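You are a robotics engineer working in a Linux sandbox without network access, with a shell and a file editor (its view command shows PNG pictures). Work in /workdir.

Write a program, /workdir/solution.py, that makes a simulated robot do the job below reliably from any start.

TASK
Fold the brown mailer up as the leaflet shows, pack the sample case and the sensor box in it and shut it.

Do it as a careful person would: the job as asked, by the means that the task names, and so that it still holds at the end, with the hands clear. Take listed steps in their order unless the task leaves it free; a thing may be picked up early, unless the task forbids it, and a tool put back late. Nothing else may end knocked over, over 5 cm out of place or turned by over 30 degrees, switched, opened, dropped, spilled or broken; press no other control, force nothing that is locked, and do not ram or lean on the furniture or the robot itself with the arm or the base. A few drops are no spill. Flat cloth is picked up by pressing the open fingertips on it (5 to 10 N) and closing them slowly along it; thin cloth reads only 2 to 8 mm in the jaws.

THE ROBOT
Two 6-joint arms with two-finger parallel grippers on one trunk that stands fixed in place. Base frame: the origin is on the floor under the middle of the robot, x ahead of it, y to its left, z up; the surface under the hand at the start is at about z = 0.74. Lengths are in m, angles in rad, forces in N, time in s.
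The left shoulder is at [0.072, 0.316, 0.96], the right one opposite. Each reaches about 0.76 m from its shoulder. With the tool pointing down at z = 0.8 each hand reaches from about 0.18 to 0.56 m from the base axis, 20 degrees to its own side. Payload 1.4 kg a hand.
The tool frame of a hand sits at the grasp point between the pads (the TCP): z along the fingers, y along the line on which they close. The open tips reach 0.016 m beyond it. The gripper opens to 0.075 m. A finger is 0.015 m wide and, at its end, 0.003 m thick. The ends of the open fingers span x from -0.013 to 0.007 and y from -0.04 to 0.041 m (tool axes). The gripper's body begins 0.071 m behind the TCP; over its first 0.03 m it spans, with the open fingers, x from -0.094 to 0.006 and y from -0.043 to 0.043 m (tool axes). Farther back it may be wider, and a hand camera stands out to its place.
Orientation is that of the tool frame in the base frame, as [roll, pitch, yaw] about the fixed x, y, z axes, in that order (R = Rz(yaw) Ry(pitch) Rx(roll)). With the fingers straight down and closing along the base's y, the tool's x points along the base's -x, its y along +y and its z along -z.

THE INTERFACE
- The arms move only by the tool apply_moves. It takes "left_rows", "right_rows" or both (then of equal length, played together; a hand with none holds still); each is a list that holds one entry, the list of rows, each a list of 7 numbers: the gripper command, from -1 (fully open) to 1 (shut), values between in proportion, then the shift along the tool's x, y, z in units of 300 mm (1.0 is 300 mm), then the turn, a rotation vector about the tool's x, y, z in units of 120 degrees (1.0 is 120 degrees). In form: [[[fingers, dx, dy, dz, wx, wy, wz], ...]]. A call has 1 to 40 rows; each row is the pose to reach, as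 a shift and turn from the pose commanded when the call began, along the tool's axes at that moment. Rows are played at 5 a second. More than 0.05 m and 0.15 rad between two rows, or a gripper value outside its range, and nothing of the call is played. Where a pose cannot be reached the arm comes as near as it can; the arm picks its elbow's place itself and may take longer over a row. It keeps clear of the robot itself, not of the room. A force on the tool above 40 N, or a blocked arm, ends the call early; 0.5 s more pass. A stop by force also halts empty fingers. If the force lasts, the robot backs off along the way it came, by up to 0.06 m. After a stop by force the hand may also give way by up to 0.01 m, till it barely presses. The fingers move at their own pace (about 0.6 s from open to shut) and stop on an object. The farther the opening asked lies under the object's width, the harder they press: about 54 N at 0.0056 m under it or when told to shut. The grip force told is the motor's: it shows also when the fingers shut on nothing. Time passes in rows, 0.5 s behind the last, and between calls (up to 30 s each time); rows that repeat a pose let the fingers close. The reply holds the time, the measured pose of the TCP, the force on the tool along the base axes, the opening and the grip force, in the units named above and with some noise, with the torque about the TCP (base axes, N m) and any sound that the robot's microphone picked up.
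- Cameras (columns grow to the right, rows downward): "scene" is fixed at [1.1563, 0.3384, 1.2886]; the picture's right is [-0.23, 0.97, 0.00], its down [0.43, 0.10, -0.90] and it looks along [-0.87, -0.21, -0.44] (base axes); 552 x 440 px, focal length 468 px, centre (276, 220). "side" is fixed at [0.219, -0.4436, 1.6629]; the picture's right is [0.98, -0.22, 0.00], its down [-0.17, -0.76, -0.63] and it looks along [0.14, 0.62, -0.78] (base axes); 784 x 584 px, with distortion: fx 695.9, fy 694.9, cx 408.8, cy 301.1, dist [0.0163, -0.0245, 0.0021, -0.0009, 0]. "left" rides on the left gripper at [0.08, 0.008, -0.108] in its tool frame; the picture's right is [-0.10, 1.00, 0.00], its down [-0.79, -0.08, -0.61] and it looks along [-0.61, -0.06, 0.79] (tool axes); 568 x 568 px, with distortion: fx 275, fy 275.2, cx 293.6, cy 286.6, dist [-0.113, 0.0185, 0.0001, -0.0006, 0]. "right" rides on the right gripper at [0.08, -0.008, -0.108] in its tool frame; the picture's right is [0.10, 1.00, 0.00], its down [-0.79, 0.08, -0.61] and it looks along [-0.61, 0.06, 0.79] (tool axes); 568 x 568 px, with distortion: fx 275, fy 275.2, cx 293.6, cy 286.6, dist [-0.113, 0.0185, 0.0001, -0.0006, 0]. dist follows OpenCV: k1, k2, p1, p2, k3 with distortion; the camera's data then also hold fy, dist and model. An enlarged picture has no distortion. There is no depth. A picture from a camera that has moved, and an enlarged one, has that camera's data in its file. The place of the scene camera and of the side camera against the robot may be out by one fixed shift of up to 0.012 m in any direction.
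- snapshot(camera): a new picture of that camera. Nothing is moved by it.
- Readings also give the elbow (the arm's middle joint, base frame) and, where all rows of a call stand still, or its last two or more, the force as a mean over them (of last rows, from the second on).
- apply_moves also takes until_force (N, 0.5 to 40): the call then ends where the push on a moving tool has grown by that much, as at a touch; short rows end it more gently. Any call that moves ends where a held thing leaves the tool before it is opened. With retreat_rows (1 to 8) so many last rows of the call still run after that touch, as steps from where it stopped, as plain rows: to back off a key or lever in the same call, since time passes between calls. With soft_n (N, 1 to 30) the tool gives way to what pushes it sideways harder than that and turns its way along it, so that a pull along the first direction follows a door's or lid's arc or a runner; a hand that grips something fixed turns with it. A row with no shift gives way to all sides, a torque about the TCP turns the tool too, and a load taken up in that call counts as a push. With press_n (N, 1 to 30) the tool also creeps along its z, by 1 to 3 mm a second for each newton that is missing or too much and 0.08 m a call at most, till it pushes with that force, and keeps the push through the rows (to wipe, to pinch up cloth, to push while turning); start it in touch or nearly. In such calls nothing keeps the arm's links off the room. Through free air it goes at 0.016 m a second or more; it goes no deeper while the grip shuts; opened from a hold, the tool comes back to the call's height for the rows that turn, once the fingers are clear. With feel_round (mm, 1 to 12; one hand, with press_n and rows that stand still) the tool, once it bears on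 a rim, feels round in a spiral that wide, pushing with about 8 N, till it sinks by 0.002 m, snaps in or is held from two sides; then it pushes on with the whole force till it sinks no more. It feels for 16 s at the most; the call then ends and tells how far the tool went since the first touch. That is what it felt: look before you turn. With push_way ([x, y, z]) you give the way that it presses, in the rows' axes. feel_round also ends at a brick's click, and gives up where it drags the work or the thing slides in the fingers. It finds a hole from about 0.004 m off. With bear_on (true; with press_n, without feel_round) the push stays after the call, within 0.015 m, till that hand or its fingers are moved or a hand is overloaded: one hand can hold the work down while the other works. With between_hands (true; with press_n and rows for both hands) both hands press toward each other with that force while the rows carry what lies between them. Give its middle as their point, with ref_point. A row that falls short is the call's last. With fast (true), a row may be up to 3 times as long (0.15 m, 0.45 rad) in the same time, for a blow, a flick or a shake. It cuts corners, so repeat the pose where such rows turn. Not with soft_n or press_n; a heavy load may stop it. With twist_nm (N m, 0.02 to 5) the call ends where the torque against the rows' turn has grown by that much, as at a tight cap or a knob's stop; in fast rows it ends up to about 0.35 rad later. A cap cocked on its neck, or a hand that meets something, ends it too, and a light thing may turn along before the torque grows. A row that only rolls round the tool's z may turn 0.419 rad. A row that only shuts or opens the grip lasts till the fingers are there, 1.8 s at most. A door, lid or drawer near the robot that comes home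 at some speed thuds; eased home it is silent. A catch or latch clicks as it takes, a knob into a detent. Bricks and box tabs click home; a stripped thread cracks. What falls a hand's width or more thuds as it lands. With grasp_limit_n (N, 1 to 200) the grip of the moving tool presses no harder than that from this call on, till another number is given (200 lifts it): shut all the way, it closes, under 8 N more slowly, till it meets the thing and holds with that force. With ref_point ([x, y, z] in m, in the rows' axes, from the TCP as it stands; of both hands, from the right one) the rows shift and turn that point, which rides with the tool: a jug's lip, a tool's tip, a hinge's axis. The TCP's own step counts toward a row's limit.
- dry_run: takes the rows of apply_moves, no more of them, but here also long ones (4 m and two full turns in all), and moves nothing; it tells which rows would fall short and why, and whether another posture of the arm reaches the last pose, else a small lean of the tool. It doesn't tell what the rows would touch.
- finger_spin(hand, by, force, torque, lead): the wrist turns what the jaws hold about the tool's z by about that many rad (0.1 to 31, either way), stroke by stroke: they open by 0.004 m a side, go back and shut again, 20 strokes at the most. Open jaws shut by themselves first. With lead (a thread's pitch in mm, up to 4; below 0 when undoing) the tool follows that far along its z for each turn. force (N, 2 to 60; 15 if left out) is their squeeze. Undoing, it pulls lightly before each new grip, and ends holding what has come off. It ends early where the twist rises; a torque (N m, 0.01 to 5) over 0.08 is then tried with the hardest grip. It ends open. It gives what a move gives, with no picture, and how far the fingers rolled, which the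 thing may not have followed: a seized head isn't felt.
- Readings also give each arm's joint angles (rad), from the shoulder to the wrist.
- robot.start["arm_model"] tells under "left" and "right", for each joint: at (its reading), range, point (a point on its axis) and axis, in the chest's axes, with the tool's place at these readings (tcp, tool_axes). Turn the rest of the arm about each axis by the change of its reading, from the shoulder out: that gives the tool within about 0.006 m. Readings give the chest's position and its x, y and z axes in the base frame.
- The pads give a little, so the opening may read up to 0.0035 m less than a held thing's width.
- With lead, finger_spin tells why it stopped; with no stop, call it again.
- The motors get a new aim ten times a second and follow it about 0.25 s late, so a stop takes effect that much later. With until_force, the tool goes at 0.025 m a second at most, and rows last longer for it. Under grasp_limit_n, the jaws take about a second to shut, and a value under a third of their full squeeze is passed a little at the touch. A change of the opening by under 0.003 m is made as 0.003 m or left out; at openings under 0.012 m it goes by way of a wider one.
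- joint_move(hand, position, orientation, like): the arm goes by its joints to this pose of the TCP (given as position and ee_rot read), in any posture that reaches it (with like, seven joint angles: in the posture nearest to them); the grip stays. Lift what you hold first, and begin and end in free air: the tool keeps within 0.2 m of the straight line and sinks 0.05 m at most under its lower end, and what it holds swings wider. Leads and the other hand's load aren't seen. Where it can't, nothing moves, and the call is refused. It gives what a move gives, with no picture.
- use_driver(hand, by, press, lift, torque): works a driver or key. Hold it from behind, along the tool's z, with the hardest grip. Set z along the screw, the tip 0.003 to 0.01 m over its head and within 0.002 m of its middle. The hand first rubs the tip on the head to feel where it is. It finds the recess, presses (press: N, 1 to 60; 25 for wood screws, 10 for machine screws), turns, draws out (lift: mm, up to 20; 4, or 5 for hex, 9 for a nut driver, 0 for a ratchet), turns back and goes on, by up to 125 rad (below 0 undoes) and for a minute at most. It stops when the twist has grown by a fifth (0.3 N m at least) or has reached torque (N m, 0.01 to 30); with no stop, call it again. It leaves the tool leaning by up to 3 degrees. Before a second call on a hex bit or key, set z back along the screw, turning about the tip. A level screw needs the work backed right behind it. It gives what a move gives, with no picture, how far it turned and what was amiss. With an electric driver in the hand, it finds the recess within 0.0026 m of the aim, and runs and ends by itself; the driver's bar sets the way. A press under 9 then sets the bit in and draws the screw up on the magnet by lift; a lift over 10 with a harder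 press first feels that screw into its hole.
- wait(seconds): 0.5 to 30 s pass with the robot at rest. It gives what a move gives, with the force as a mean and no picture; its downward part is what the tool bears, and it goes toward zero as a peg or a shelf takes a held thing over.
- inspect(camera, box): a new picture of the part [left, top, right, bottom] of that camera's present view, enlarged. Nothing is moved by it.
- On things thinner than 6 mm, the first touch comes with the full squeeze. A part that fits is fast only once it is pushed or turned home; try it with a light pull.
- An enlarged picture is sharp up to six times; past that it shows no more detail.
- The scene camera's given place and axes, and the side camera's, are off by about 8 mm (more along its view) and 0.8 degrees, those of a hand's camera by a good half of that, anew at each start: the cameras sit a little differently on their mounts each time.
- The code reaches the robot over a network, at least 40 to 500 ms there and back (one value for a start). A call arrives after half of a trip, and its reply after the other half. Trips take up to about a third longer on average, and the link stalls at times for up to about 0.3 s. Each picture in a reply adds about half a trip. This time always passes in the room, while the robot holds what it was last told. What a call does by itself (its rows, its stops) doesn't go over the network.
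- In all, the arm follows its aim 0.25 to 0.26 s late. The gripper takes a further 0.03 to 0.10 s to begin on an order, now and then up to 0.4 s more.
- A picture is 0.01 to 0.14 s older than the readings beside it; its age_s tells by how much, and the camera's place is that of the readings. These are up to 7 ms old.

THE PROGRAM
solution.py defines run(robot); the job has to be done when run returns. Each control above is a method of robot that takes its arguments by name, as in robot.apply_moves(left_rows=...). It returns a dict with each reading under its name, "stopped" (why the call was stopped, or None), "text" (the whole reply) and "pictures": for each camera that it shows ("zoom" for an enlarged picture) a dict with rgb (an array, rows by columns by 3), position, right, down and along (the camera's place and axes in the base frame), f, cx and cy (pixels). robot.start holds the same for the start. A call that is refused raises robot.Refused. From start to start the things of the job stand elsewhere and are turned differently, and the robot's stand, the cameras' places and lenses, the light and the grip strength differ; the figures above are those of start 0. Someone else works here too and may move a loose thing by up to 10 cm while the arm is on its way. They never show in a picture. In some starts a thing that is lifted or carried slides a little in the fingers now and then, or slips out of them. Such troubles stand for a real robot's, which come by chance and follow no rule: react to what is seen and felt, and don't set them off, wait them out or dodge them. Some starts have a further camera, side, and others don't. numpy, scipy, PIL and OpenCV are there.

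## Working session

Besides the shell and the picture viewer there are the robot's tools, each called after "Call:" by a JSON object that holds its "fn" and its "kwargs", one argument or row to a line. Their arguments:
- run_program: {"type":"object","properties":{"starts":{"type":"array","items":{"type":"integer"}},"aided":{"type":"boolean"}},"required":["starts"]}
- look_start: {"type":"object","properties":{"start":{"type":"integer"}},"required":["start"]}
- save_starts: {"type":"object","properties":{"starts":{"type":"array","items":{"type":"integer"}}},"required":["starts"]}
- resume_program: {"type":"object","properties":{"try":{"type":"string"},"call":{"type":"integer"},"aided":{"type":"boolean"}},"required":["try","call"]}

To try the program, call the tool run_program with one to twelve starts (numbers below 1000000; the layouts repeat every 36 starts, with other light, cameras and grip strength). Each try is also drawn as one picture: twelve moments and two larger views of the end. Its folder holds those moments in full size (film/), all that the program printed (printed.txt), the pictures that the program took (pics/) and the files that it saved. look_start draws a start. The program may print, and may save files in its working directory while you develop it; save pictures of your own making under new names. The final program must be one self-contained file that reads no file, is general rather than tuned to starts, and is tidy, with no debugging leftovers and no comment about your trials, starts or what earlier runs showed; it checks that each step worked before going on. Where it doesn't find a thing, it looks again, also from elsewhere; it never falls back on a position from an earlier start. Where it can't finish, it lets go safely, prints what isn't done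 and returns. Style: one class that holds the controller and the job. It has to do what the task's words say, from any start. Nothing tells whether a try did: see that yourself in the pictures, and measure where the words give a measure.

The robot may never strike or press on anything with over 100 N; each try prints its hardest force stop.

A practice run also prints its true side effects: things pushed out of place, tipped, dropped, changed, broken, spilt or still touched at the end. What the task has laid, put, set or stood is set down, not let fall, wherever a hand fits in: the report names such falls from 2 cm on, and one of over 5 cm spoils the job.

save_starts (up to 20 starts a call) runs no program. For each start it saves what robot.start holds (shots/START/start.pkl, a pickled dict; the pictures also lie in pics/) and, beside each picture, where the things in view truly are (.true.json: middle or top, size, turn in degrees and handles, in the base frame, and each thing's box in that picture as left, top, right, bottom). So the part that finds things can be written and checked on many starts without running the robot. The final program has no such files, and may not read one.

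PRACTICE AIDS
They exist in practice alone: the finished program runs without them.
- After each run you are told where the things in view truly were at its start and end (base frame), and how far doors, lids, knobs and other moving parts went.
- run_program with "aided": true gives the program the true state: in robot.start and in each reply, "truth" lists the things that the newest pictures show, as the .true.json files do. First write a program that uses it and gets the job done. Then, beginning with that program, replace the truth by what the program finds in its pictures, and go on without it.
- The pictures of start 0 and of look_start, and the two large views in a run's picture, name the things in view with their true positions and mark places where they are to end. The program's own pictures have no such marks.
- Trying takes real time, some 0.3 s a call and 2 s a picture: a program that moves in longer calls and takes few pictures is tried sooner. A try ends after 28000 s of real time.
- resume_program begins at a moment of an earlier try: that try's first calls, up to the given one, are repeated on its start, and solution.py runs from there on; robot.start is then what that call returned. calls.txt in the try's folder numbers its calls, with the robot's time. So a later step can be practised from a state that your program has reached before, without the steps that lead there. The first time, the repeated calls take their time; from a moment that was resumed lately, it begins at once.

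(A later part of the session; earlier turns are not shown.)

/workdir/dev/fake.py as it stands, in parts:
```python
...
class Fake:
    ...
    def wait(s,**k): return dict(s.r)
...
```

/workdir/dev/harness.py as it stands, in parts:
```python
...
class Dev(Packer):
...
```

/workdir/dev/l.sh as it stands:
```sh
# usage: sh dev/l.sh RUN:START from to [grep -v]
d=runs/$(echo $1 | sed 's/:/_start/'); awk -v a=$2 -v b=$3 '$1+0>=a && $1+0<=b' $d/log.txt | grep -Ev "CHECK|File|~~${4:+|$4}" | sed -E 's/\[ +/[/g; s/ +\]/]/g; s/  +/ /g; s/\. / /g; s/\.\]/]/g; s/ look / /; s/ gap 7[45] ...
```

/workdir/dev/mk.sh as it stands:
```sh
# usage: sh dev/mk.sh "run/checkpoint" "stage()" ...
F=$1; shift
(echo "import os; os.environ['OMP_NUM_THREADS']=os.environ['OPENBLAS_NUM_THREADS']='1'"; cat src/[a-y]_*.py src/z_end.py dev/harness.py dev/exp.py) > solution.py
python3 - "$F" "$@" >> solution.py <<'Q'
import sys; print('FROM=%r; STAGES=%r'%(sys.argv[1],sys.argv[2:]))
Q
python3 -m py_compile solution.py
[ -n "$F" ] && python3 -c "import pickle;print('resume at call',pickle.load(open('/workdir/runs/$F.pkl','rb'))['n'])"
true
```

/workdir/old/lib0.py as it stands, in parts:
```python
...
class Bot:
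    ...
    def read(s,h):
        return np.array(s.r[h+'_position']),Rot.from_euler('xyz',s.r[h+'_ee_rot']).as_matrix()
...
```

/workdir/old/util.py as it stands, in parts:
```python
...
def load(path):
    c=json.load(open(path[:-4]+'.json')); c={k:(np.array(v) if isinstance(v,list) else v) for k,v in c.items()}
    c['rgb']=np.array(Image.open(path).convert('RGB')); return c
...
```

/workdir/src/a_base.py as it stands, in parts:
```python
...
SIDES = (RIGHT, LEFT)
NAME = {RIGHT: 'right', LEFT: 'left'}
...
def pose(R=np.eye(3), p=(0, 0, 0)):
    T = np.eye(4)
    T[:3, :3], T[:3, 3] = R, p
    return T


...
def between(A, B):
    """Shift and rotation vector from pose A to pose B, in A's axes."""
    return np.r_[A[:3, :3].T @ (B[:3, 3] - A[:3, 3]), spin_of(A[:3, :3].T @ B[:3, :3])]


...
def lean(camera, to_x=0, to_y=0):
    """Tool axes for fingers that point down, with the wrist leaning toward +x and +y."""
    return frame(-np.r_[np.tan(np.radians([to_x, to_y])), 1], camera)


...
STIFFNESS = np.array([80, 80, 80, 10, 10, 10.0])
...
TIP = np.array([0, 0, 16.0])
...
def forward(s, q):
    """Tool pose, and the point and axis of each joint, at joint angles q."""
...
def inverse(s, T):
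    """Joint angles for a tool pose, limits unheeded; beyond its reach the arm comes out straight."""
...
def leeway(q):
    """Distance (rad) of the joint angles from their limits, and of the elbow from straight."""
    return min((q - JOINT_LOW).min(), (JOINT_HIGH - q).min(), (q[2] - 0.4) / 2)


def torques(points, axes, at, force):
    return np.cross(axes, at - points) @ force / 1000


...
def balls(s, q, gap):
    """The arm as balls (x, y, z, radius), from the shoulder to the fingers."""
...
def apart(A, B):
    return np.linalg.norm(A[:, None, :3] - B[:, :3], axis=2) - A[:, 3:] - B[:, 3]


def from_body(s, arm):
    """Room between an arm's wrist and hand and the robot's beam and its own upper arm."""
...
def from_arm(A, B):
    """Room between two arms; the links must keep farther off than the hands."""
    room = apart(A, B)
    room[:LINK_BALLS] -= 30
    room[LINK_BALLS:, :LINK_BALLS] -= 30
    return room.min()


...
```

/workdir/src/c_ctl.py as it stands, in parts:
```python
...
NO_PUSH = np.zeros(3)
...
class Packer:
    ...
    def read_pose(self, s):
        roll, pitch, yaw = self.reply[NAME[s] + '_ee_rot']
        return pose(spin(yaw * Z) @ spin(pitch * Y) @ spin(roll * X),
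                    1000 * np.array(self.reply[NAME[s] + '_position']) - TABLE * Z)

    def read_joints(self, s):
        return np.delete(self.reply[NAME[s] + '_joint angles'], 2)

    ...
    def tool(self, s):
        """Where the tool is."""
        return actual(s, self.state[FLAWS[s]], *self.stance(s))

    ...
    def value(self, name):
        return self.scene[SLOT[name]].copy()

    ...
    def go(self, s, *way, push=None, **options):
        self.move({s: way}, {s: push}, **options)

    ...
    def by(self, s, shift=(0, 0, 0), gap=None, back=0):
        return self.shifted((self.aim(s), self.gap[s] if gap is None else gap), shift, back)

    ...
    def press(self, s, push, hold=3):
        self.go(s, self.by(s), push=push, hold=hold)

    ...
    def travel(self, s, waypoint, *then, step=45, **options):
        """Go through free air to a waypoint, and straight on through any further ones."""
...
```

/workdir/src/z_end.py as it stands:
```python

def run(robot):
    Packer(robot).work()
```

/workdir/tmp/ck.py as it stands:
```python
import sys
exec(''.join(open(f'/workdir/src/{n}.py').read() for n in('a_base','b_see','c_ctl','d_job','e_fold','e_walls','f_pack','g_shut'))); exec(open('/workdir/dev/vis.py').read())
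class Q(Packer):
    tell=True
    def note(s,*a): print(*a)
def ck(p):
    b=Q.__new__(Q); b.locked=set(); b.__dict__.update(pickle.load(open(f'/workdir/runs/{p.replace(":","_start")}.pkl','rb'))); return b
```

```bash
cd /workdir; cat > tmp/t.py <<'E'
exec(open('/workdir/tmp/ck.py').read())
np.set_printoptions(precision=2,suppress=True,linewidth=200)
for p in ('098:27/mishap63','098:27/mishap91','098:8/mishap143'):
    b=ck(p); print(p,b.value('mailer'),b.depth)
    print(b.reply['text'][:900]) if p.endswith('63') else 0
    for s in SIDES:
        q=b.read_joints(s); arm=balls(s,q,b.gap[s]); T=b.tool(s)
        print(s,q,'tip',T[:3,3],'z',T[:3,2],'x',T[:3,0],'lee %.2f body %.0f'%(leeway(q),from_body(s,arm)),'low',(arm[:,2]-arm[:,3]).argmin(),b.reply[NAME[s]+'_force'])
    A,B=[balls(s,b.read_joints(s),b.gap[s]) for s in SIDES]; print('arms',from_arm(A,B),apart(A,B).min())
E
python3 tmp/t.py
```

```text
098:27/mishap63 [538.46  43.18  94.  ] 800.0
clock: 156.1
left_position: [0.5289, 0.1265, 0.7582]
left_ee_rot: [-2.805, -0.031, -3.067]
left_force: [1.1, 0.5, 5.1]
left_moment: [0.08, -0.1, -0.05]
left_finger_gap: 0.0
left_finger_force: 38.8
left_joint angles: [0.22, 1.285, 0.0, 0.716, 1.07, 1.239, 0.311]
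left_elbow: [0.327, 0.24, 1.0349]
right_position: [0.4534, -0.1082, 0.8011]
right_ee_rot: [3.065, 0.002, -2.978]
right_force: [-2.8, -0.5, -2.4]
right_moment: [0.02, -0.03, -0.01]
right_finger_gap: 0.0749
right_finger_force: 0.1
right_joint angles: [0.401, 0.944, 0.0, 1.162, 1.016, 1.496, 0.237]
right_elbow: [0.2751, -0.2091, 1.115]
right joints allow a turn about the tool's z of: [1.745, -2.269]
chest position: [-0.0002, 0.0, 0.9601]
chest axes: [[1.0, 0.0, 0.0001], [0.0, 1.0, 0.0], [-0.0001, 0.0, 1.0]]
stops so far: 1
stopped in row 2 (left hand): the arm was blocked (hand on something outside); the commanded pose is now the mea
1 [0.4  0.94 1.16 1.02 1.5  0.24] tip [ 454.42 -108.83   64.3 ] z [-0.02  0.08 -1.  ] x [-1.   -0.07  0.02] lee 0.38 body 184 low 59 [-2.8, -0.5, -2.4]
-1 [0.22 1.28 0.72 1.07 1.24 0.31] tip [529.34 128.66  15.82] z [-0.01 -0.33 -0.94] x [-1.    0.    0.01] lee 0.16 body 206 low 48 [1.1, 0.5, 5.1]
arms 149.0660059493411 149.0660059493411
098:27/mishap91 [537.85  44.96  94.29] 800.0
1 [0.41 0.9  1.12 1.07 1.5  0.24] tip [ 459.94 -104.06   93.63] z [ 0.01  0.09 -1.  ] x [-1.   -0.08 -0.02] lee 0.36 body 179 low 59 [-1.0, 0.1, 0.3]
-1 [0.22 1.29 0.7  1.09 1.24 0.31] tip [528.3  132.26  16.8 ] z [-0.02 -0.32 -0.95] x [-1.   -0.    0.02] lee 0.15 body 204 low 48 [2.5, -0.1, 5.6]
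arms 154.3731086498975 154.3731086498975
098:8/mishap143 [ 465.22   16.74 -164.46] 848.0
1 [0.45 0.32 2.17 0.6  1.55 1.68] tip [ 345.85 -113.62   76.13] z [ 0.07  0.01 -1.  ] x [-0.27  0.96 -0.01] lee 0.38 body 104 low 59 [0.3, -1.4, -1.1]
-1 [0.47 1.12 1.05 0.91 1.26 0.51] tip [461.5   21.57  17.62] z [-0.01 -0.33 -0.94] x [-1.    0.    0.01] lee 0.32 body 194 low 48 [4.9, -2.8, 3.2]
arms 108.41000692933792 108.41000692933792
```

View /workdir/runs/098_start27/film/06_156s.png

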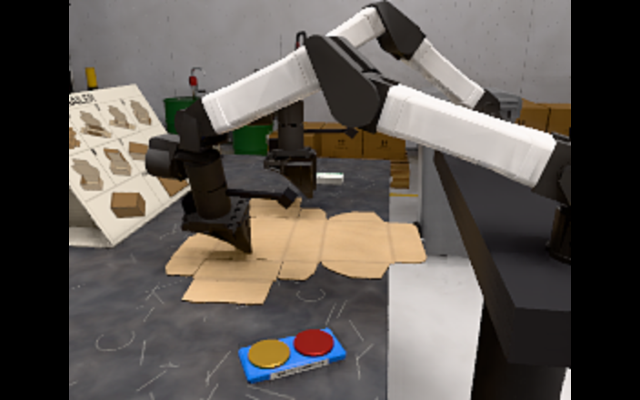

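```bash
cd /workdir; cat > tmp/t.py <<'E'
exec(open('/workdir/tmp/ck.py').read())
np.set_printoptions(precision=2,suppress=True,linewidth=200)
def off(b,s,push):
    q=b.read_joints(s); T,p,a=forward(s,q); dq=torques(p,a,T[:3,3],push)/STIFFNESS
    return between(T,forward(s,q+dq)[0]),dq
for p in ('098:27/mishap63','098:8/mishap143'):
    b=ck(p); d,dq=off(b,-1,-28*Z); print(p,np.linalg.norm(d[:3]),np.degrees(np.linalg.norm(d[3:])),np.degrees(dq))
res=[]
for f in glob.glob('/workdir/runs/09[5-8]_*/looks/*.pkl'):
    d=pickle.load(open(f,'rb'))
    for s in SIDES:
        if np.linalg.norm(d['push'][s])>15:
            b=Q.__new__(Q); b.reply=d['reply']; e=between(b.read_pose(s),d['sent'][s]); res.append((round(np.linalg.norm(e[:3]),1),round(np.degrees(np.linalg.norm(e[3:])),1),np.degrees(abs(inverse(s,d['sent'][s])-b.read_joints(s))).max().round(1),np.round(d['reply'][NAME[s]+'_force']).tolist(),f[14:]))
res.sort(reverse=True)
for r in res[:60:4]: print(r)
print(max(res,key=lambda r:r[1]))
E
python3 tmp/t.py
```

```text
098:27/mishap63 119.28369681365373 14.34500584282329 [ 0.    9.53  4.45 -4.14 10.71 -2.34]
098:8/mishap143 111.8723124999318 14.537297984140853 [ 0.    9.02  4.24 -3.89 11.3  -2.08]
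(np.float64(128.9), np.float64(27.7), np.float64(18.7), [1.0, -1.0, 29.0], '098_start35/looks/0356.pkl')
(np.float64(124.4), np.float64(16.2), np.float64(10.5), [3.0, 0.0, 30.0], '097_start4/looks/0042.pkl')
(np.float64(107.5), np.float64(21.6), np.float64(15.1), [-3.0, 0.0, 31.0], '098_start35/looks/0348.pkl')
(np.float64(106.9), np.float64(21.5), np.float64(14.6), [-2.0, -1.0, 28.0], '097_start4/looks/0265.pkl')
(np.float64(106.3), np.float64(17.8), np.float64(11.7), [2.0, -1.0, 30.0], '097_start4/looks/0135.pkl')
(np.float64(105.7), np.float64(18.0), np.float64(10.6), [2.0, -1.0, 29.0], '098_start24/looks/0434.pkl')
(np.float64(105.6), np.float64(17.9), np.float64(11.0), [3.0, -3.0, 29.0], '098_start24/looks/0140.pkl')
(np.float64(105.3), np.float64(18.2), np.float64(11.3), [1.0, -1.0, 28.0], '098_start24/looks/0464.pkl')
(np.float64(105.2), np.float64(18.1), np.float64(11.2), [1.0, 0.0, 30.0], '098_start24/looks/0384.pkl')
(np.float64(105.2), np.float64(18.0), np.float64(10.8), [0.0, -0.0, 30.0], '098_start24/looks/0366.pkl')
(np.float64(105.1), np.float64(17.9), np.float64(11.0), [0.0, -0.0, 29.0], '098_start24/looks/0308.pkl')
(np.float64(105.0), np.float64(18.1), np.float64(11.4), [1.0, 1.0, 30.0], '098_start24/looks/0404.pkl')
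(np.float64(104.8), np.float64(18.1), np.float64(11.0), [2.0, -2.0, 29.0], '098_start24/looks/0227.pkl')
(np.float64(104.6), np.float64(18.2), np.float64(11.7), [1.0, -1.0, 29.0], '098_start24/looks/0160.pkl')
(np.float64(104.6), np.float64(18.1), np.float64(11.4), [0.0, -1.0, 28.0], '098_start24/looks/0150.pkl')
(np.float64(128.9), np.float64(27.7), np.float64(18.7), [1.0, -1.0, 29.0], '098_start35/looks/0356.pkl')
```

```bash
cd /workdir; cat > tmp/t.py <<'E'
exec(open('/workdir/tmp/ck.py').read())
np.set_printoptions(precision=1,suppress=True,linewidth=200)
res=[]
for f in glob.glob('/workdir/runs/0[6-9]*/looks/*.pkl'):
    try: d=pickle.load(open(f,'rb')); d['push']
    except Exception: continue
    for s in SIDES:
        if np.linalg.norm(d['push'][s])>15:
            b=Q.__new__(Q); b.reply=d['reply']; e=d['sent'][s][:3,3]-b.read_pose(s)[:3,3]; res.append((np.degrees(inverse(s,d['sent'][s])-b.read_joints(s)),e,s,d['sent'][s][:3,3],f[14:]))
for k in range(6): print(k,max(res,key=lambda r:abs(r[0][k])))
for k in range(3): print('xyz'[k],max(res,key=lambda r:abs(r[1][k])))
for p in ('098:27/mishap63','098:8/mishap143'):
    b=ck(p); s=-1; q=b.read_joints(s); T,pp,a=forward(s,q); dq=torques(pp,a,T[:3,3],-28*Z)/STIFFNESS; print(forward(s,q+dq)[0][:3,3]-T[:3,3],forward(s,q+dq)[0][:3,3],np.degrees(dq))
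E
python3 tmp/t.py; grep -h "stopped" runs/*/log.txt | grep -v "left the tool" | sed -E 's/^[0-9]+ +> //; s/row [0-9]+/row/; s/[0-9.]+ N/N/' | cut -c1-110 | sort | uniq -c | sort -rn | head; grep -l blocked runs/*/log.txt | tr '\n' ' '
```

```text
0 (array([-1.5,  5.8,  3.2,  2.3, 15. , -2. ]), array([-34.6,  58.9, -67. ]), -1, array([329.8, 134.2,  -5.9]), '090_start34/looks/0255.pkl')
1 (array([ 0. , 10.9,  5.4,  9.3, 15.2, -3.4]), array([ -56.5, -118.9, -112.8]), 1, array([271.5, -10.6, -95.3]), '067_start23/looks/0061.pkl')
2 (array([ 0. , 10.9,  5.4,  9.3, 15.2, -3.4]), array([ -56.5, -118.9, -112.8]), 1, array([271.5, -10.6, -95.3]), '067_start23/looks/0061.pkl')
3 (array([  0.1,   5.9,   2.1, -11.5,   8.8,  -1.6]), array([  5.3,  25.8, -45.7]), -1, array([317.4, 277.8, -28.7]), '098_start0/looks/0057.pkl')
4 (array([ 0.3,  7.2,  4.5,  8.2, 18.7,  1.4]), array([-70.3, -69.1, -83. ]), 1, array([ 291.5, -149.6,  -13.5]), '098_start35/looks/0356.pkl')
5 (array([ 0.2,  6. ,  2.6, -3.7, 14.9, -3.8]), array([-22.7, -45.7, -51.1]), 1, array([ 303. , -211.5,  -38.8]), '098_start24/looks/0054.pkl')
x (array([-0.6,  7.6,  5.3,  9.1, 15.4, -1.6]), array([-80.3, -72. , -80.3]), 1, array([ 279.3, -151.5,  -10.6]), '087_start34/looks/0356.pkl')
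y (array([ 0. , 10.9,  5.4,  9.3, 15.2, -3.4]), array([ -56.5, -118.9, -112.8]), 1, array([271.5, -10.6, -95.3]), '067_start23/looks/0061.pkl')
z (array([ 0. , 10.9,  5.2,  9.3, 15.3, -3.4]), array([ -56.4, -118.9, -113. ]), 1, array([271.5, -10.6, -95.3]), '067_start23/looks/0070.pkl')
[ -42.3   41.5 -103.5] [486.4 168.1 -86. ] [ 0.   9.5  4.5 -4.1 10.7 -2.3]
[-30.   52.1 -94.4] [415.4  74.5 -77.7] [ 0.   9.   4.2 -3.9 11.3 -2.1]
     11 stopped in row (left hand): the arm was blocked (hand on something outside); the commanded pose is now the mea
      4     raise RuntimeError('a hand met something: ' + str(stopped))
      3 stopped in row (right hand): the force on the tool passed its limit at N (the readings are from after the stop
      3 RuntimeError: a hand met something: stopped in row (right hand): the force on the tool passed its limit at N (
      2 stopped in row (left hand): the force on the tool passed its limit at N (the readings are from after the stop)
      1 RuntimeError: a hand met something: stopped in row (left hand): the force on the tool passed its limit at N (t
      1 91 MISHAP a hand met something: stopped in row (left hand): the arm was blocked (hand on something outside); t
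      1 63 MISHAP a hand met something: stopped in row (left hand): the arm was blocked (hand on something outside); t
      1 60 MISHAP a hand met something: stopped in row (left hand): the force on the tool passed its limit at N (the r
      1 255 MISHAP a hand met something: stopped in row (left hand): the arm was blocked (hand on something outside); 
runs/098_start27/log.txt runs/098_start8/log.txt 
```

```bash
cd /workdir; cat > dev/exp.py <<'E'
def _blk(b):
    s=-1
    for x,y,out,ahead in ((529,129,20,0),(461,21,20,0),(461,21,0,0),(461,21,20,-20),(400,130,20,0),(400,130,35,0)):
        R=lean(-X,ahead,out); w=(pose(R,np.array([x,y,5.])-R@TIP),0)
        b.travel(s,(pose(p=25*Z)@w[0],0))
        for F in (18,22,25,28,31,34):
            try:
                b.go(s,w,step=6,hold=0,push=NO_PUSH); b.press(s,-F*Z); b.press(s,-F*Z,hold=8)
                e=between(b.read_pose(s),b.sent[s]); b.note(x,y,out,ahead,F,'off %.0f dz %.0f ang %.0f'%(np.linalg.norm(e[:3]),b.sent[s][2,3]-b.read_pose(s)[2,3],np.degrees(np.linalg.norm(e[3:]))),b.reply['left_force'])
            except RuntimeError as e: b.note(x,y,out,ahead,F,'STOP'); break
        b.press(s,NO_PUSH); b.go(s,b.by(s,40*Z))
Dev.blk=_blk
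E
sh dev/mk.sh "" "blk()"
```

```text
(no output)
```

Call:
{"fn": "run_program", "kwargs": {
  "starts": [27],
  "aided": true
}}

```text
start 27: the program ran to its end; ended at 210 s after 114 calls; force stops 0; side effects: none; picture: runs/101_start27/film.png
truly, at the start (base frame, m): brown mailer middle [0.539, 0.043, 0.741], turned 94.0 degrees; sample case middle [0.388, 0.29, 0.749], turned -143.0 degrees; brown mailer inside top [0.535, 0.043, 0.743], turned 94.0 degrees; sensor box middle [0.537, -0.27, 0.75], turned 165.0 degrees; brown mailer right lid wing middle [0.333, 0.15, 0.741], turned to 0.0 degrees (shut 90.0, open 0.0); brown mailer right back ear middle [0.432, 0.171, 0.741], turned to 0.0 degrees (shut 90.0, open 0.0); brown mailer lid middle [0.343, 0.029, 0.741], turned to 0.0 degrees (shut 90.0, open 0.0); brown mailer right wall top middle [0.526, 0.219, 0.741], turned to 0.0 degrees (shut 90.0, open 0.0); brown mailer right outer wall middle [0.529, 0.184, 0.741], turned to 0.0 degrees (shut 90.0, open 0.0); brown mailer back wall middle [0.44, 0.036, 0.741], turned to -0.0 degrees (shut 90.0, open 0.0); brown mailer right inner wall middle [0.524, 0.255, 0.741], turned to 0.0 degrees (shut 90.0, open 0.0); brown mailer tuck flap middle [0.249, 0.022, 0.741], turned to -0.0 degrees (shut 90.0, open 0.0); brown mailer right front ear middle [0.627, 0.185, 0.741], turned to -0.0 degrees (shut 90.0, open 0.0); brown mailer left lid wing middle [0.35, -0.092, 0.741], turned to 0.0 degrees (shut 90.0, open 0.0); brown mailer left back ear middle [0.451, -0.099, 0.741], turned to 0.0 degrees (shut 90.0, open 0.0); brown mailer front wall middle [0.637, 0.05, 0.741], turned to 0.0 degrees (shut 90.0, open 0.0)
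truly, at the end (base frame, m): brown mailer middle [0.54, 0.041, 0.742], turned 94.0 degrees; sample case middle [0.388, 0.29, 0.749], turned -143.0 degrees; brown mailer inside top [0.536, 0.04, 0.743], turned 94.0 degrees; sensor box middle [0.537, -0.27, 0.75], turned 165.0 degrees; brown mailer right back ear middle [0.432, 0.168, 0.742], turned to 0.1 degrees (shut 90.0, open 0.0); brown mailer back wall middle [0.441, 0.033, 0.742], turned to -0.0 degrees (shut 90.0, open 0.0); brown mailer right lid wing middle [0.333, 0.147, 0.741], turned to 0.0 degrees (shut 90.0, open 0.0); brown mailer right outer wall middle [0.529, 0.181, 0.742], turned to 0.0 degrees (shut 90.0, open 0.0); brown mailer right wall top middle [0.527, 0.217, 0.742], turned to -0.0 degrees (shut 90.0, open 0.0); brown mailer lid middle [0.344, 0.026, 0.741], turned to 0.0 degrees (shut 90.0, open 0.0); brown mailer right inner wall middle [0.524, 0.252, 0.742], turned to -0.0 degrees (shut 90.0, open 0.0); brown mailer right front ear middle [0.627, 0.182, 0.742], turned to 0.0 degrees (shut 90.0, open 0.0); brown mailer tuck flap middle [0.25, 0.019, 0.741], turned to -0.0 degrees (shut 90.0, open 0.0); brown mailer front wall middle [0.638, 0.048, 0.742], turned to 0.0 degrees (shut 90.0, open 0.0); brown mailer left back ear middle [0.452, -0.101, 0.742], turned to 0.0 degrees (shut 90.0, open 0.0); brown mailer left lid wing middle [0.352, -0.095, 0.742], turned to 0.0 degrees (shut 90.0, open 0.0)
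truly, parts that move: brown mailer right lid wing turns from 90 (shut) to 0 (open) degrees: 0 at the start, 0 to 0 on the way, 0 at the end; brown mailer right back ear turns from 90 (shut) to 0 (open) degrees: 0 at the start, 0 to 0.1 on the way, 0.1 at the end; brown mailer lid turns from 90 (shut) to 0 (open) degrees: 0 at the start, 0 to 0.1 on the way, 0 at the end; brown mailer right wall top turns from 90 (shut) to 0 (open) degrees: 0 at the start, 0 to 0 on the way, -0 at the end; brown mailer right outer wall turns from 90 (shut) to 0 (open) degrees: 0 at the start, 0 to 0 on the way, 0 at the end; brown mailer back wall turns from 90 (shut) to 0 (open) degrees: -0 at the start, -0 to -0 on the way, -0 at the end; brown mailer right inner wall turns from 90 (shut) to 0 (open) degrees: 0 at the start, 0 to 0 on the way, -0 at the end; brown mailer tuck flap turns from 90 (shut) to 0 (open) degrees: -0 at the start, -0 to -0 on the way, -0 at the end
```

```bash
cd /workdir; cut -c1-110 runs/101_start27/log.txt
```

```text
0 == blk()
4 529 129 20 0 18 off 92 dz -80 ang 11 [5.8, -1.9, 21.7]
7 529 129 20 0 22 off 109 dz -94 ang 13 [-4.0, 0.8, 26.0]
10 529 129 20 0 25 off 118 dz -102 ang 14 [1.3, -0.9, 27.7]
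13 529 129 20 0 28 off 139 dz -120 ang 16 [-1.4, 0.2, 4.5]
16 529 129 20 0 31 off 149 dz -129 ang 17 [-4.5, 1.2, 5.1]
19 529 129 20 0 34 off 161 dz -138 ang 19 [7.3, 0.5, 9.1]
25 461 21 20 0 18 off 153 dz -139 ang 16 [-1.0, 0.1, 2.1]
28 461 21 20 0 22 off 150 dz -134 ang 16 [3.1, -0.6, 1.9]
31 461 21 20 0 25 off 146 dz -129 ang 16 [0.5, 0.2, 1.3]
34 461 21 20 0 28 off 148 dz -130 ang 16 [3.1, 0.0, 1.6]
37 461 21 20 0 31 off 150 dz -129 ang 17 [0.4, 0.0, 2.3]
40 461 21 20 0 34 off 149 dz -127 ang 17 [3.0, -0.7, 3.6]
43    > left hand out of reach, approached as far as the arm can: row 8 (row 8: the arm can't take that pose f
47 461 21 0 0 18 off 79 dz -73 ang 7 [4.7, -3.0, 20.6]
50 461 21 0 0 22 off 94 dz -86 ang 8 [-2.3, 1.3, 25.0]
53 461 21 0 0 25 off 106 dz -96 ang 9 [-3.9, 2.5, 27.7]
56    > stopped in row 3 (left hand): the arm was blocked (hand on something outside); the commanded pose is n
56 461 21 0 0 28 STOP
62 461 21 20 -20 18 off 116 dz -71 ang 19 [-1.9, 0.7, 24.0]
65 461 21 20 -20 22 off 134 dz -77 ang 23 [0.9, -0.4, 26.3]
68 461 21 20 -20 25 off 149 dz -83 ang 26 [-0.6, 0.3, 28.0]
70    > stopped in row 7 (left hand): the arm was blocked (hand on something outside); the commanded pose is n
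70 461 21 20 -20 28 STOP
76 400 130 20 0 18 off 57 dz -48 ang 8 [-0.3, 1.3, 26.5]
79 400 130 20 0 22 off 67 dz -56 ang 10 [1.4, 0.9, 29.2]
82 400 130 20 0 25 off 72 dz -58 ang 11 [-1.7, 0.9, 31.1]
85 400 130 20 0 28 off 80 dz -63 ang 13 [-0.6, 0.8, 34.4]
88 400 130 20 0 31 off 87 dz -69 ang 14 [-1.9, -0.1, 36.7]
91 400 130 20 0 34 off 107 dz -83 ang 17 [-0.1, -0.5, 4.9]
97 400 130 35 0 18 off 106 dz -89 ang 17 [0.0, 0.3, 3.3]
100 400 130 35 0 22 off 104 dz -84 ang 17 [1.7, 1.3, 2.4]
103 400 130 35 0 25 off 104 dz -84 ang 17 [0.5, 0.0, 1.9]
106 400 130 35 0 28 off 104 dz -84 ang 18 [-1.3, 1.2, 4.6]
109 400 130 35 0 31 off 116 dz -90 ang 20 [1.9, 1.6, 5.6]
112 400 130 35 0 34 off 123 dz -95 ang 21 [1.8, 1.3, 9.0]
114 CHECKPOINT blk t 209.7 real 187 cpu 2
```

```bash
cd /workdir; cat > dev/exp.py <<'E'
def _blk(b):
    s=-1
    for x,y,out,ahead,Fs in ((529,129,20,0,(25,28)),(400,130,20,0,(31,34)),(461,21,0,0,(25,28))):
        R=lean(-X,ahead,out); w=(pose(R,np.array([x,y,5.])-R@TIP),0)
        b.reply=b.robot.wait(seconds=0.5); b.sent[s]=b.read_pose(s)
        b.travel(s,(pose(p=25*Z)@w[0],0))
        def tell(): b.note(x,F,b.reply['left_force'],b.reply['stopped'],[l[:300] for l in b.reply['text'].split('\n') if not l.startswith(('left_','right_','chest','clock','right joints','left joints'))],[k for k in b.reply if not k.startswith(('left_','right_','chest','clock','text','pic','truth','stopped'))])
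        for F in Fs:
            try:
                b.go(s,w,step=6,hold=0,push=NO_PUSH); b.press(s,-F*Z); tell(); b.press(s,-F*Z,hold=8); tell()
            except RuntimeError as e: tell(); break
            if b.reply['left_force'][2]<12: b.sent[s]=b.read_pose(s); b.push[s]=NO_PUSH; break
        b.press(s,NO_PUSH); b.go(s,b.by(s,40*Z))
Dev.blk=_blk
E
sh dev/mk.sh "" "blk()"
```

```text
(no output)
```

Call:
{"fn": "run_program", "kwargs": {
  "starts": [27]
}}

```text
start 27: the program ran to its end; ended at 56 s after 29 calls; force stops 0; side effects: none; picture: runs/102_start27/film.png
truly, at the start (base frame, m): brown mailer middle [0.539, 0.043, 0.741], turned 94.0 degrees; sample case middle [0.388, 0.29, 0.749], turned -143.0 degrees; brown mailer inside top [0.535, 0.043, 0.743], turned 94.0 degrees; sensor box middle [0.537, -0.27, 0.75], turned 165.0 degrees; brown mailer right lid wing middle [0.333, 0.15, 0.741], turned to 0.0 degrees (shut 90.0, open 0.0); brown mailer right back ear middle [0.432, 0.171, 0.741], turned to 0.0 degrees (shut 90.0, open 0.0); brown mailer lid middle [0.343, 0.029, 0.741], turned to 0.0 degrees (shut 90.0, open 0.0); brown mailer right wall top middle [0.526, 0.219, 0.741], turned to 0.0 degrees (shut 90.0, open 0.0); brown mailer right outer wall middle [0.529, 0.184, 0.741], turned to 0.0 degrees (shut 90.0, open 0.0); brown mailer back wall middle [0.44, 0.036, 0.741], turned to -0.0 degrees (shut 90.0, open 0.0); brown mailer right inner wall middle [0.524, 0.255, 0.741], turned to 0.0 degrees (shut 90.0, open 0.0); brown mailer tuck flap middle [0.249, 0.022, 0.741], turned to -0.0 degrees (shut 90.0, open 0.0); brown mailer right front ear middle [0.627, 0.185, 0.741], turned to -0.0 degrees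 (shut 90.0, open 0.0); brown mailer left lid wing middle [0.35, -0.092, 0.741], turned to 0.0 degrees (shut 90.0, open 0.0); brown mailer left back ear middle [0.451, -0.099, 0.741], turned to 0.0 degrees (shut 90.0, open 0.0); brown mailer front wall middle [0.637, 0.05, 0.741], turned to 0.0 degrees (shut 90.0, open 0.0)
truly, at the end (base frame, m): brown mailer middle [0.538, 0.043, 0.742], turned 94.0 degrees; sample case middle [0.388, 0.29, 0.749], turned -143.0 degrees; brown mailer inside top [0.534, 0.042, 0.743], turned 94.0 degrees; sensor box middle [0.537, -0.27, 0.75], turned 165.0 degrees; brown mailer back wall middle [0.439, 0.035, 0.741], turned to -0.0 degrees (shut 90.0, open 0.0); brown mailer left back ear middle [0.451, -0.099, 0.742], turned to 0.0 degrees (shut 90.0, open 0.0); brown mailer lid middle [0.342, 0.028, 0.742], turned to 0.1 degrees (shut 90.0, open 0.0); brown mailer left outer wall middle [0.549, -0.098, 0.742], turned to 0.0 degrees (shut 90.0, open 0.0); brown mailer left lid wing middle [0.35, -0.094, 0.742], turned to 0.0 degrees (shut 90.0, open 0.0); brown mailer right back ear middle [0.431, 0.17, 0.742], turned to 0.0 degrees (shut 90.0, open 0.0); brown mailer left wall top middle [0.552, -0.134, 0.742], turned to -0.0 degrees (shut 90.0, open 0.0); brown mailer front wall middle [0.637, 0.05, 0.742], turned to -0.0 degrees (shut 90.0, open 0.0); brown mailer right outer wall middle [0.528, 0.183, 0.742], turned to 0.0 degrees (shut 90.0, open 0.0); brown mailer right lid wing middle [0.332, 0.148, 0.742], turned to 0.2 degrees (shut 90.0, open 0.0); brown mailer left inner wall middle [0.554, -0.169, 0.742], turned to -0.0 degrees (shut 90.0, open 0.0); brown mailer left front ear middle [0.646, -0.085, 0.742], turned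 to 0.0 degrees (shut 90.0, open 0.0)
truly, parts that move: brown mailer right lid wing turns from 90 (shut) to 0 (open) degrees: 0 at the start, 0 to 0.2 on the way, 0.2 at the end; brown mailer right back ear turns from 90 (shut) to 0 (open) degrees: 0 at the start, 0 to 0.1 on the way, 0 at the end; brown mailer lid turns from 90 (shut) to 0 (open) degrees: 0 at the start, 0 to 0.1 on the way, 0.1 at the end; brown mailer right wall top turns from 90 (shut) to 0 (open) degrees: 0 at the start, 0 to 0 on the way, -0 at the end; brown mailer right outer wall turns from 90 (shut) to 0 (open) degrees: 0 at the start, 0 to 0 on the way, 0 at the end; brown mailer back wall turns from 90 (shut) to 0 (open) degrees: -0 at the start, -0 to -0 on the way, -0 at the end; brown mailer right inner wall turns from 90 (shut) to 0 (open) degrees: 0 at the start, 0 to 0 on the way, -0 at the end; brown mailer tuck flap turns from 90 (shut) to 0 (open) degrees: -0 at the start, -0 to -0 on the way, -0 at the end
```

```bash
cd /workdir; cut -c1-400 runs/102_start27/log.txt
```

```text
0 == blk()
4 529 25 [5.2, -1.9, 27.7] None [] ["left joints allow a turn about the tool's z of"]
5 529 25 [4.4, -1.2, 27.2] None [] ["left joints allow a turn about the tool's z of"]
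7    > stopped in row 4 (left hand): the arm was blocked (hand on something outside); the commanded pose is now the measured one
7 529 28 [-5.2, 1.6, 4.0] stopped in row 4 (left hand): the arm was blocked (hand on something outside); the commanded pose is now the measured one ['stops so far: 1', 'stopped in row 4 (left hand): the arm was blocked (hand on something outside); the commanded pose is now the measured one'] ["left joints allow a turn about the tool's z of", 'stops so far']
13 400 31 [-1.5, 0.2, 29.5] None ['stops so far: 1'] ["left joints allow a turn about the tool's z of", 'stops so far']
14 400 31 [0.0, 0.9, 29.7] None ['stops so far: 1'] ["left joints allow a turn about the tool's z of", 'stops so far']
16 400 34 [0.2, 0.5, 31.3] None ['stops so far: 1'] ["left joints allow a turn about the tool's z of", 'stops so far']
17 400 34 [1.6, -0.4, 29.6] None ['stops so far: 1'] ["left joints allow a turn about the tool's z of", 'stops so far']
23 461 25 [-5.6, 4.0, 22.3] None ['stops so far: 1'] ["left joints allow a turn about the tool's z of", 'stops so far']
24 461 25 [-5.4, 4.1, 23.2] None ['stops so far: 1'] ["left joints allow a turn about the tool's z of", 'stops so far']
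26 461 28 [5.2, -2.5, 25.8] None ['stops so far: 1'] ["left joints allow a turn about the tool's z of", 'stops so far']
27 461 28 [-0.1, 0.7, 26.3] None ['stops so far: 1'] ["left joints allow a turn about the tool's z of", 'stops so far']
29 CHECKPOINT blk t 55.7 real 48 cpu 1
```

```bash
cd /workdir; W=150 sh dev/l.sh 098:35 150 345 'tips' | grep -v "^[0-9]* [lr] 0.[789].* d.*\]$" | head -64; ls runs/098_start35/film runs/098_start35/*.pkl | tr '\n' ' '
```

```text
151 edge r err [0.2 -3.6 2.5]
153 pried r err [0.1 -4 -1.1] ro:29 rr:10 ri:9
155 swept r err [4.1 -3.6 -4] ro:106 rr:6 ri:5
157 r 0.67 d[0.1 0.4 -0] box[321.5 1.7 -89.6] e[1.5 -2.3 -0.6] ro=54(0.3) rr=-2!1(-)
162 r 0.60 d[-0.2 0.3 0] box[321.5 1.5 -89.6] e[1.5 -2.5 -0.6] rr=0(-) lfe=74!69(0.7)
167 l 0.88 d[0.4 2.3 -0.2] box[320.8 1.9 -89.2] e[0.8 -2.1 -0.2] rbe=68!65(0.5) lfe=69(1.0)
169 edge l err [-4.9 -2.3 1.7] rbe:65
171 pried l err [6.3 3.2 2.2] rbe:65
173 swept l err [0.3 -1.4 -2.2] rbe:65
175 l 0.81 d[-1 -0.4 -0.1] box[320.4 1.1 -89.3] e[0.4 -2.9 -0.3] rbe=73!65(0.9) ro=55!51(0.6) lbe=71!67(0.5) lo=3(1.0)
177 l 0.92 d[0.7 1.3 -0.1] box[320.2 1.9 -89] e[0.2 -2.1 -0] rbe=72!65(0.9) ro=55!51(-) lbe=71!67(-)
179 edge l err [-7 -3.7 1.2] rbe:65 ro:51 lbe:67
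181 pried l err [0.9 -4.3 -0.2] rbe:65 ro:51 lbe:67 lo:29 lr:10 li:9
183 swept l err [-3.2 -2.8 -3.8] rbe:65 ro:51 lbe:67 lo:107 lr:6 li:5
185 l 0.79 d[-1 -0 -0.1] box[319.2 1.1 -89.3] e[-0.8 -2.9 -0.3] rbe=75!65(0.9) ro=56!51(0.7) lbe=71!67(0.5) lo=54(0.9) lr=-2!1(-)
187 == fold_tray
190 r 0.67 d[0.2 -0.5 0.1] box[320.1 1.7 -89.5] e[0.1 -3.3 -0.5] rbe=66(0.5) ro=53(0.2) lbe=71!67(0.8) lr=-2!1(-)
192 pinch r err [-0.7 -1 -1.2] gap 2.1 rbe:79 lbe:67 lr:1
193 top r err [-2 -13.1 -8.4] gap 2.1 box[319 1 -88] back:12 rbe:92 lbe:67
199 r 0.57 d[-2.4 53.8 0.4] box[338.6 -2.2 -90.3] e[0.6 -1.2 -1.3] back=12(-) ro=60!48(0.1) lo=50(0.8) lr=-2!1(-)
199 MISHAP the back wall does not stay up ['f', 'fold_tray', 'crease_wall']
219 r 0.75 d[-0.6 0.3 -0.1] box[338.5 -3.3 -89.6] e[0.5 -2.3 -0.6] lid=3(-) flap=-3(0.8) ro=51(0.3) rr=-2!1(-) ri=-3!1(1.0) lbe=62!66(0.8) lo=53!48(0.
219 l 0.80 d[0.4 0.5 0.3] box[338.3 -3 -89.5] e[0.3 -2 -0.5] ro=52!48(0.2) rr=-2!1(-) ri=-3!1(1.0) lo=51!48(1.0) lr=-3!1(-) li=-2!1(0.9)
219 r 0.84 d[0.1 -0.1 0.2] box[338.3 -2.9 -89.5] e[0.3 -1.9 -0.5] ro=53!48(0.3) rr=-2!1(-) ri=-3!1(-) lfe=65!69(1.0) lbe=63!66(0.7) lo=52!48(1.0) lr=-
219 == fold_tray
222 r 0.68 d[-0.1 0.7 -0.1] box[337.8 -2.9 -89.6] e[-0.2 -1.9 -0.6] rbe=68(0.6) lr=-3!1(-) li=-2!1(-)
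224 pinch r err [-1.5 -0.5 -0.1] gap 2.1 box[338 -1 -90] flap:1 rbe:80 ro:48 rr:1 ri:1 lbe:66 lr:1 li:1
225 top r err [-2 -7.3 1] gap 2.1 box[372 2 -88] back:59 flap:1 rbe:92 ro:48 rr:1 ri:1 lbe:66 li:1
231 r 0.75 d[2.8 2.1 0.1] box[387.2 2.7 -89.8] e[2.2 -1.3 -0.8] back=21(0.8) ro=48(0.2) ri=-2!1(0.7) lo=51!46(0.8) lr=-3!1(-) li=-3!1(1.0)
231 MISHAP the back wall does not stay up ['f', 'fold_tray', 'crease_wall']
251 r 0.62 d[1.9 -0 0.1] box[385.5 4.4 -89.5] e[0.5 0.4 -0.5] flap=2(0.3) rfe=62!66(0.4) rbe=64!68(0.4) ro=50!47(0.2) rr=-4!1(-) ri=-5!1(0.9) rw=-4!0(
251 l 0.75 d[-1.2 0.2 0.1] box[385.5 3.6 -89.5] e[0.5 -0.4 -0.5] rfe=63!66(0.8) ro=53!47(0.4) rr=-4!1(-) ri=-5!1(0.9) rw=0(0.9) lbe=64(0.9) lo=50!46(0
251 r 0.75 d[-0.5 0.2 0] box[385.5 3.5 -89.5] e[0.5 -0.5 -0.5] rfe=63!66(-) ro=50!47(0.5) rr=-4!1(-) ri=-5!1(-) lfe=65!68(1.0) lbe=62!66(0.8) lo=51!46
251 == fold_tray
254 r 0.61 d[-1.1 0.5 -0.2] box[384.8 2.2 -89.3] e[-0.2 -1.8 -0.3] rfe=63!66(-) rbe=68(0.5) ri=-0(1.0) lr=-3!1(-) li=-2!1(-)
256 pinch r err [-1.7 -1.1 -0.5] gap 2.1 box[385 5 -89] rfe:66 rbe:80 ro:47 rr:1 lr:1 li:1
257 top r err [-0.8 -4.2 0] gap 2.1 box[383 4 -90] back:63 rfe:66 rbe:90 ro:47 rr:1 lbe:66 li:1
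263 r 0.64 d[1.9 -1.5 0.1] box[391.2 1.9 -89.9] e[1.2 -1.1 0.1] rfe=66(1.0) ro=44(0.2) lfe=65!68(0.8) lo=52!46(0.7) lr=-3!1(-) li=-3!1(1.0)
266 r 0.66 d[-1.7 1.1 0.1] box[389.8 0.8 -89.6] e[-0.2 -2.2 0.4] lfe=69(0.8) lbe=67(0.8) lo=50!46(0.9)
266 TIGHT ['right'] {'body': 7}
267 TIGHT ['right'] {'body': 7}
268 pinch r err [-1.4 0.1 -1.6] gap 2.1 box[391 4 -90] back:24 rfe:80 rr:1 lo:46 lr:1 li:1
269 top r err [-0.9 -2.5 0.5] gap 2.1 front:40 rfe:91 rr:1 lo:46 lr:1 li:1
275 r 0.64 d[2.4 -3.7 0.1] box[391.2 2.6 -89.5] e[0.2 -1.4 -0.5] front=17(1.0) lo=50!46(0.7) lr=-2!1(-)
275 == stand_walls
281 r 0.57 d[0.3 -0.5 0] box[391.8 2.6 -89.6] e[0.8 -1.4 -0.6] back=24(0.2) rr=-3!1(-) lo=50!46(-) lr=-2!1(-)
285 swept r err [2.2 -11.9 -4.7] front:31 rr:1 lo:46 lr:1 li:1
287 swept r err [1.5 -3.2 -1.1] box[396 5 -87] front:57 rr:1 lo:46 lr:1 li:1
289 pinch r err [2.5 8.2 4.5] gap 2.4 box[398 4 -86] front:63 rr:1 lo:46 lr:1 li:1
291 up r err [-1.6 8.3 5] gap 2.4 front:90 rfe:86 rr:1 lfe:86 lo:45 lr:1 li:1
296 hauled r err [-0.2 14 7] gap 2.4 box[379 -3 -89] front:89 rfe:85 rr:1 lfe:86 lo:45 lr:1 li:1
301 hauled r err [-1.5 5.7 6.4] gap 2.4 box[373 -3 -89] front:91 rfe:88 rr:1 lfe:88 lo:45 lr:1 li:1
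303 l 0.61 d[-5.9 -6.8 0.3] box[372.5 -5.8 -89.5] e[-0.5 -2.8 -0.5] front=92(0.9) rfe=84!88(-) ro=46!43(-) rr=-3!1(-) lfe=84!88(-) lo=49!45(0.8)
309 press l err [2.8 -1.4 4.4] gap 67.9 rfe:88 ro:43 rr:1 lfe:96 lo:38 li:1
313 r 0.55 d[1.8 -2.1 0] box[374 -4.5 -89.3] e[1 -1.5 -0.3] rfe=90(0.8) rr=-3!1(-) lfe=85!96(0.5) lbe=64(0.6) lo=47!38(0.7)
315 pinch r err [-0.5 -0.3 0.1] gap 2.1 rbe:75 ro:43 rr:1 lfe:96 lo:38 li:1
316 top r err [1.3 0.4 0.8] gap 2.1 rbe:91 ro:43 rr:1 lfe:96 lbe:88 lo:38
317 both l err [0.8 -4.8 -0.6] gap 67.5 rbe:91 ro:43 rr:1 lfe:88 lbe:88 lo:38
321 r 0.83 d[-0.2 3.7 0.1] box[373.7 -5.2 -90.8] e[2.7 -2.2 -0.8] front=89(1.0) back=89(1.0) rfe=85(0.7) rbe=81(0.8) ro=40(0.7) rr=-3!1(-) lfe=88(0.6)
321 == latch 1
323 r 0.81 d[0.5 -0.4 0] box[374.2 -4.7 -90.8] e[2.2 -1.7 -0.8] rbe=87(1.0) rr=-3!1(-)
326 upright r err [10.8 2.8 -3.1] gap 50.8 rfe:90 rbe:90 ro:90 rr:15 ri:9 lo:38
328 level r err [1.1 0.3 -3] gap 51.1 rfe:90 rbe:90 ro:90 rr:85 ri:9 lo:38
331 ridge r err [-1.9 -4.3 -3.5] gap 52.2 rfe:90 rbe:90 ro:90 rr:100 ri:20 lo:38
runs/098_start35/clear_away56.pkl runs/098_start35/crease_blank187.pkl runs/098_start35/crease_flap437.pkl runs/098_start35/fold_tray383.pkl runs/098_start35/fold_wings449.pkl runs/098_start35/fold_wings551.pkl runs/098_start35/latch348.pkl runs/098_start35/latch381.pkl runs/098_start35/lower_lid462.pkl runs/098_start35/lower_lid564.pkl runs/098_start35/mishap199.pkl runs/098_start35/mishap231.pkl runs/098_start35/mishap477.pkl runs/098_start35/mishap515.pkl runs/098_start35/mishap595.pkl runs/098_start35/mishap622.pkl runs/098_start35/pack426.pkl runs/098_start35/stand_walls321.pkl runs/098_start35/survey34.pkl runs/098_start35/tuck592.pkl runs/098_start35/work.pkl  runs/098_start35/film: 00_0s.png 01_45s.png 02_99s.png 03_144s.png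 04_227s.png 05_320s.png 06_508s.png 07_741s.png 08_916s.png 09_1078s.png 10_1327s.png 11_1493s.png 
```

```bash
cd /workdir; grep -E "MISHAP|==" runs/098_start0/log.txt | cut -c1-150; W=170 sh dev/l.sh 098:0 330 449 'tips' | sed -E 's/ (r|l)(r|i)[=:]-?[0-9](![-0-9]+)?(\([-0-9.]+\))?//g' | head -50
```

```text
0 == work()
0 == survey
35 == clear_away
49 == crease_blank
218 MISHAP the outer does not stay up ['f', 'crease_blank', 'crease']
240 == crease_blank
288 == fold_tray
300 MISHAP the back wall does not stay up ['f', 'fold_tray', 'crease_wall']
320 == fold_tray
323 MISHAP the mailer is not where it was ['f', 'fold_tray', 'crease_wall', 'crank', 'take', 'sight']
345 == fold_tray
369 == stand_walls
407 MISHAP the mailer is not where it was ['f', 'fold_tray', 'f', 'stand_walls', 'crank', 'take', 'sight']
449 MISHAP cannot find the mailer ['attempt', 'find_mailer']
345 l 0.79 d[0.3 -1.2 -0] box[384.2 -1.9 -89.9] e[5.2 -7.9 -0.9] rbe=61!65(0.9) ro=49!45(0.4) rw=3(0.9) lo=53!49(1.0) lw=2(0.9)
345 r 0.54 d[-1 0.5 -0.1] box[383.5 -2.8 -89.9] e[4.5 -8.8 -0.9] rbe=64(0.4) ro=48!45(0.2) lbe=62!66(0.8) lo=54!49(1.0) samp
345 l 0.84 d[0.6 0.4 0.1] box[383.4 -2.5 -89.9] e[4.4 -8.5 -0.9] front=1(1.0) ro=52!45(0.5) lo=52!49(0.9) lw=-0(1.0)
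345 == fold_tray
348 r 0.53 d[1 -0.4 -0] box[383.5 -1.7 -89.8] e[4.5 -7.7 -0.8] lid=3!-0(-) ro=45(0.1) lbe=66(0.9)
350 pinch r err [-0.6 -1.5 -0.9] gap 2.1 box[379 7 -90] lid:-0 flap:-0 rbe:80
351 top r err [2.9 -4.2 -1.5] gap 2.1 back:63 lid:-0 flap:-0 rbe:91
357 r 0.63 d[1.9 0.1 0] box[388.3 1.7 -89.6] e[6.3 -6.3 -0.6] lo=55!48(0.8)
358 choose 11.31
360 r 0.65 d[-2.1 -0.2 0.2] box[388.1 -0 -89.5] e[6.1 -8 -0.5] lfe=70(0.8) lo=53!48(0.9)
360 TIGHT ['right'] {'body': 3}
361 TIGHT ['right'] {'body': 3}
362 pinch r err [-1.5 -1.5 -3] gap 2.1 box[383 9 -89] rfe:80 lfe:67 lo:48
363 top r err [-0.4 1.5 1] gap 2.1 box[390 10 -88] front:41 rfe:90 lfe:67 lo:48
369 r 0.62 d[3.5 -8.6 -0.1] box[394.9 3.5 -89.2] e[4.9 -6.5 -1.2] front=17(1.0) rw=-0(0.6) lo=53!48(0.8)
369 == stand_walls
375 r 0.53 d[-1.4 -0.8 0.1] box[395.8 2 -89.4] e[5.8 -8 -1.4] lfe=71!67(0.9) lo=53!48(0.8)
379 swept r err [0.1 -12.9 -4] front:33 lfe:67 lo:48
381 swept r err [0.1 0.1 1.9] box[392 10 -88] front:65 lfe:67 lo:48
383 pinch r err [2.9 6.6 5.2] gap 2.6 box[397 10 -86] front:63 ro:42 lo:43
385 up r err [-0.7 9.1 7.5] gap 2.6 front:90 rfe:86 ro:42 lfe:86 lo:43
390 hauled r err [1.9 11.7 8.1] gap 2.6 box[372 2 -88] front:89 rfe:85 ro:42 lfe:86 lo:43
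395 hauled r err [-0.6 6.2 8.4] gap 2.6 box[367 3 -89] front:92 lid:-0 rfe:88 ro:42 lfe:88 lo:43
397 l 0.62 d[-5.9 -5.2 -0.1] box[370.4 -5.9 -89.8] e[3.4 -8.9 -0.8] front=94(0.9) rfe=84!88(-) ro=47!42(0.5) lfe=86(-) lo=48!43(0.9)
403 press l err [1 -1.4 5.2] gap 67.2 rfe:88 ro:42 lo:39
407 r 0.49 d[0.7 -2.5 0] box[373.1 -4.8 -90] e[6.1 -7.8 -1] rfe=89(0.7) ro=43(0.4) lo=49!39(0.9)
407 MISHAP the mailer is not where it was ['f', 'fold_tray', 'f', 'stand_walls', 'crank', 'take', 'sight']
431 l 0.58 d[-3.5 1.6 -0] box[377.6 -6.7 -90.3] e[6.6 -9.7 -0.3] front=73!53(0.8) back=12(0.3) rfe=-3!67(-) lfe=78!68(0.7) lbe=61!66(0.9) lo=46!39(0
431 r 0.39 d[0 0 0] box[377.6 -6.7 -90.3] e[6.6 -9.7 -0.3] front=73!53(-) rfe=-3!67(-) lfe=78!68(-) lbe=61!66(-) lo=46!39(-)1!1(-)
431 l 0.66 d[0.8 0.3 0.1] box[377.5 -6.1 -90.3] e[6.5 -9.1 -0.3] front=58!53(0.8) rfe=0!67(0.1) ro=45!42(0.2) lfe=78!68(-) lbe=62!66(0.9) lo=48!39(0.8)1!1
449 l 0.53 d[0.1 -2.3 0.1] box[379.5 -5.4 -91.1] e[8.5 -8.4 -1.1] front=60!53(0.7) rfe=-2!67(-) rbe=55!65(1.0) ro=59!42(0.3) rw=2(0.7) lfe=17!68(0.0) lbe=62!66(0.8) lo=44
449 r 0.29 d[0 0 0] box[379.5 -5.4 -91.1] e[8.5 -8.4 -1.1] front=60!53(-) rfe=-2!67(-) rbe=55!65(-) ro=59!42(-) lfe=17!68(-) lbe=62!66(-) lo=44!39(-)(-
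449 l 0.70 d[0.2 0.3 0.2] box[379.4 -5.3 -90.9] e[8.4 -8.3 -0.9] front=58!53(1.0) back=9!24(0.9) rfe=-6!67(0.4) rbe=51!65(0.9) ro=57!42(0.2) lfe=17!68(-) lbe=65(0.8) lo=3
449 MISHAP cannot find the mailer ['attempt', 'find_mailer']
```

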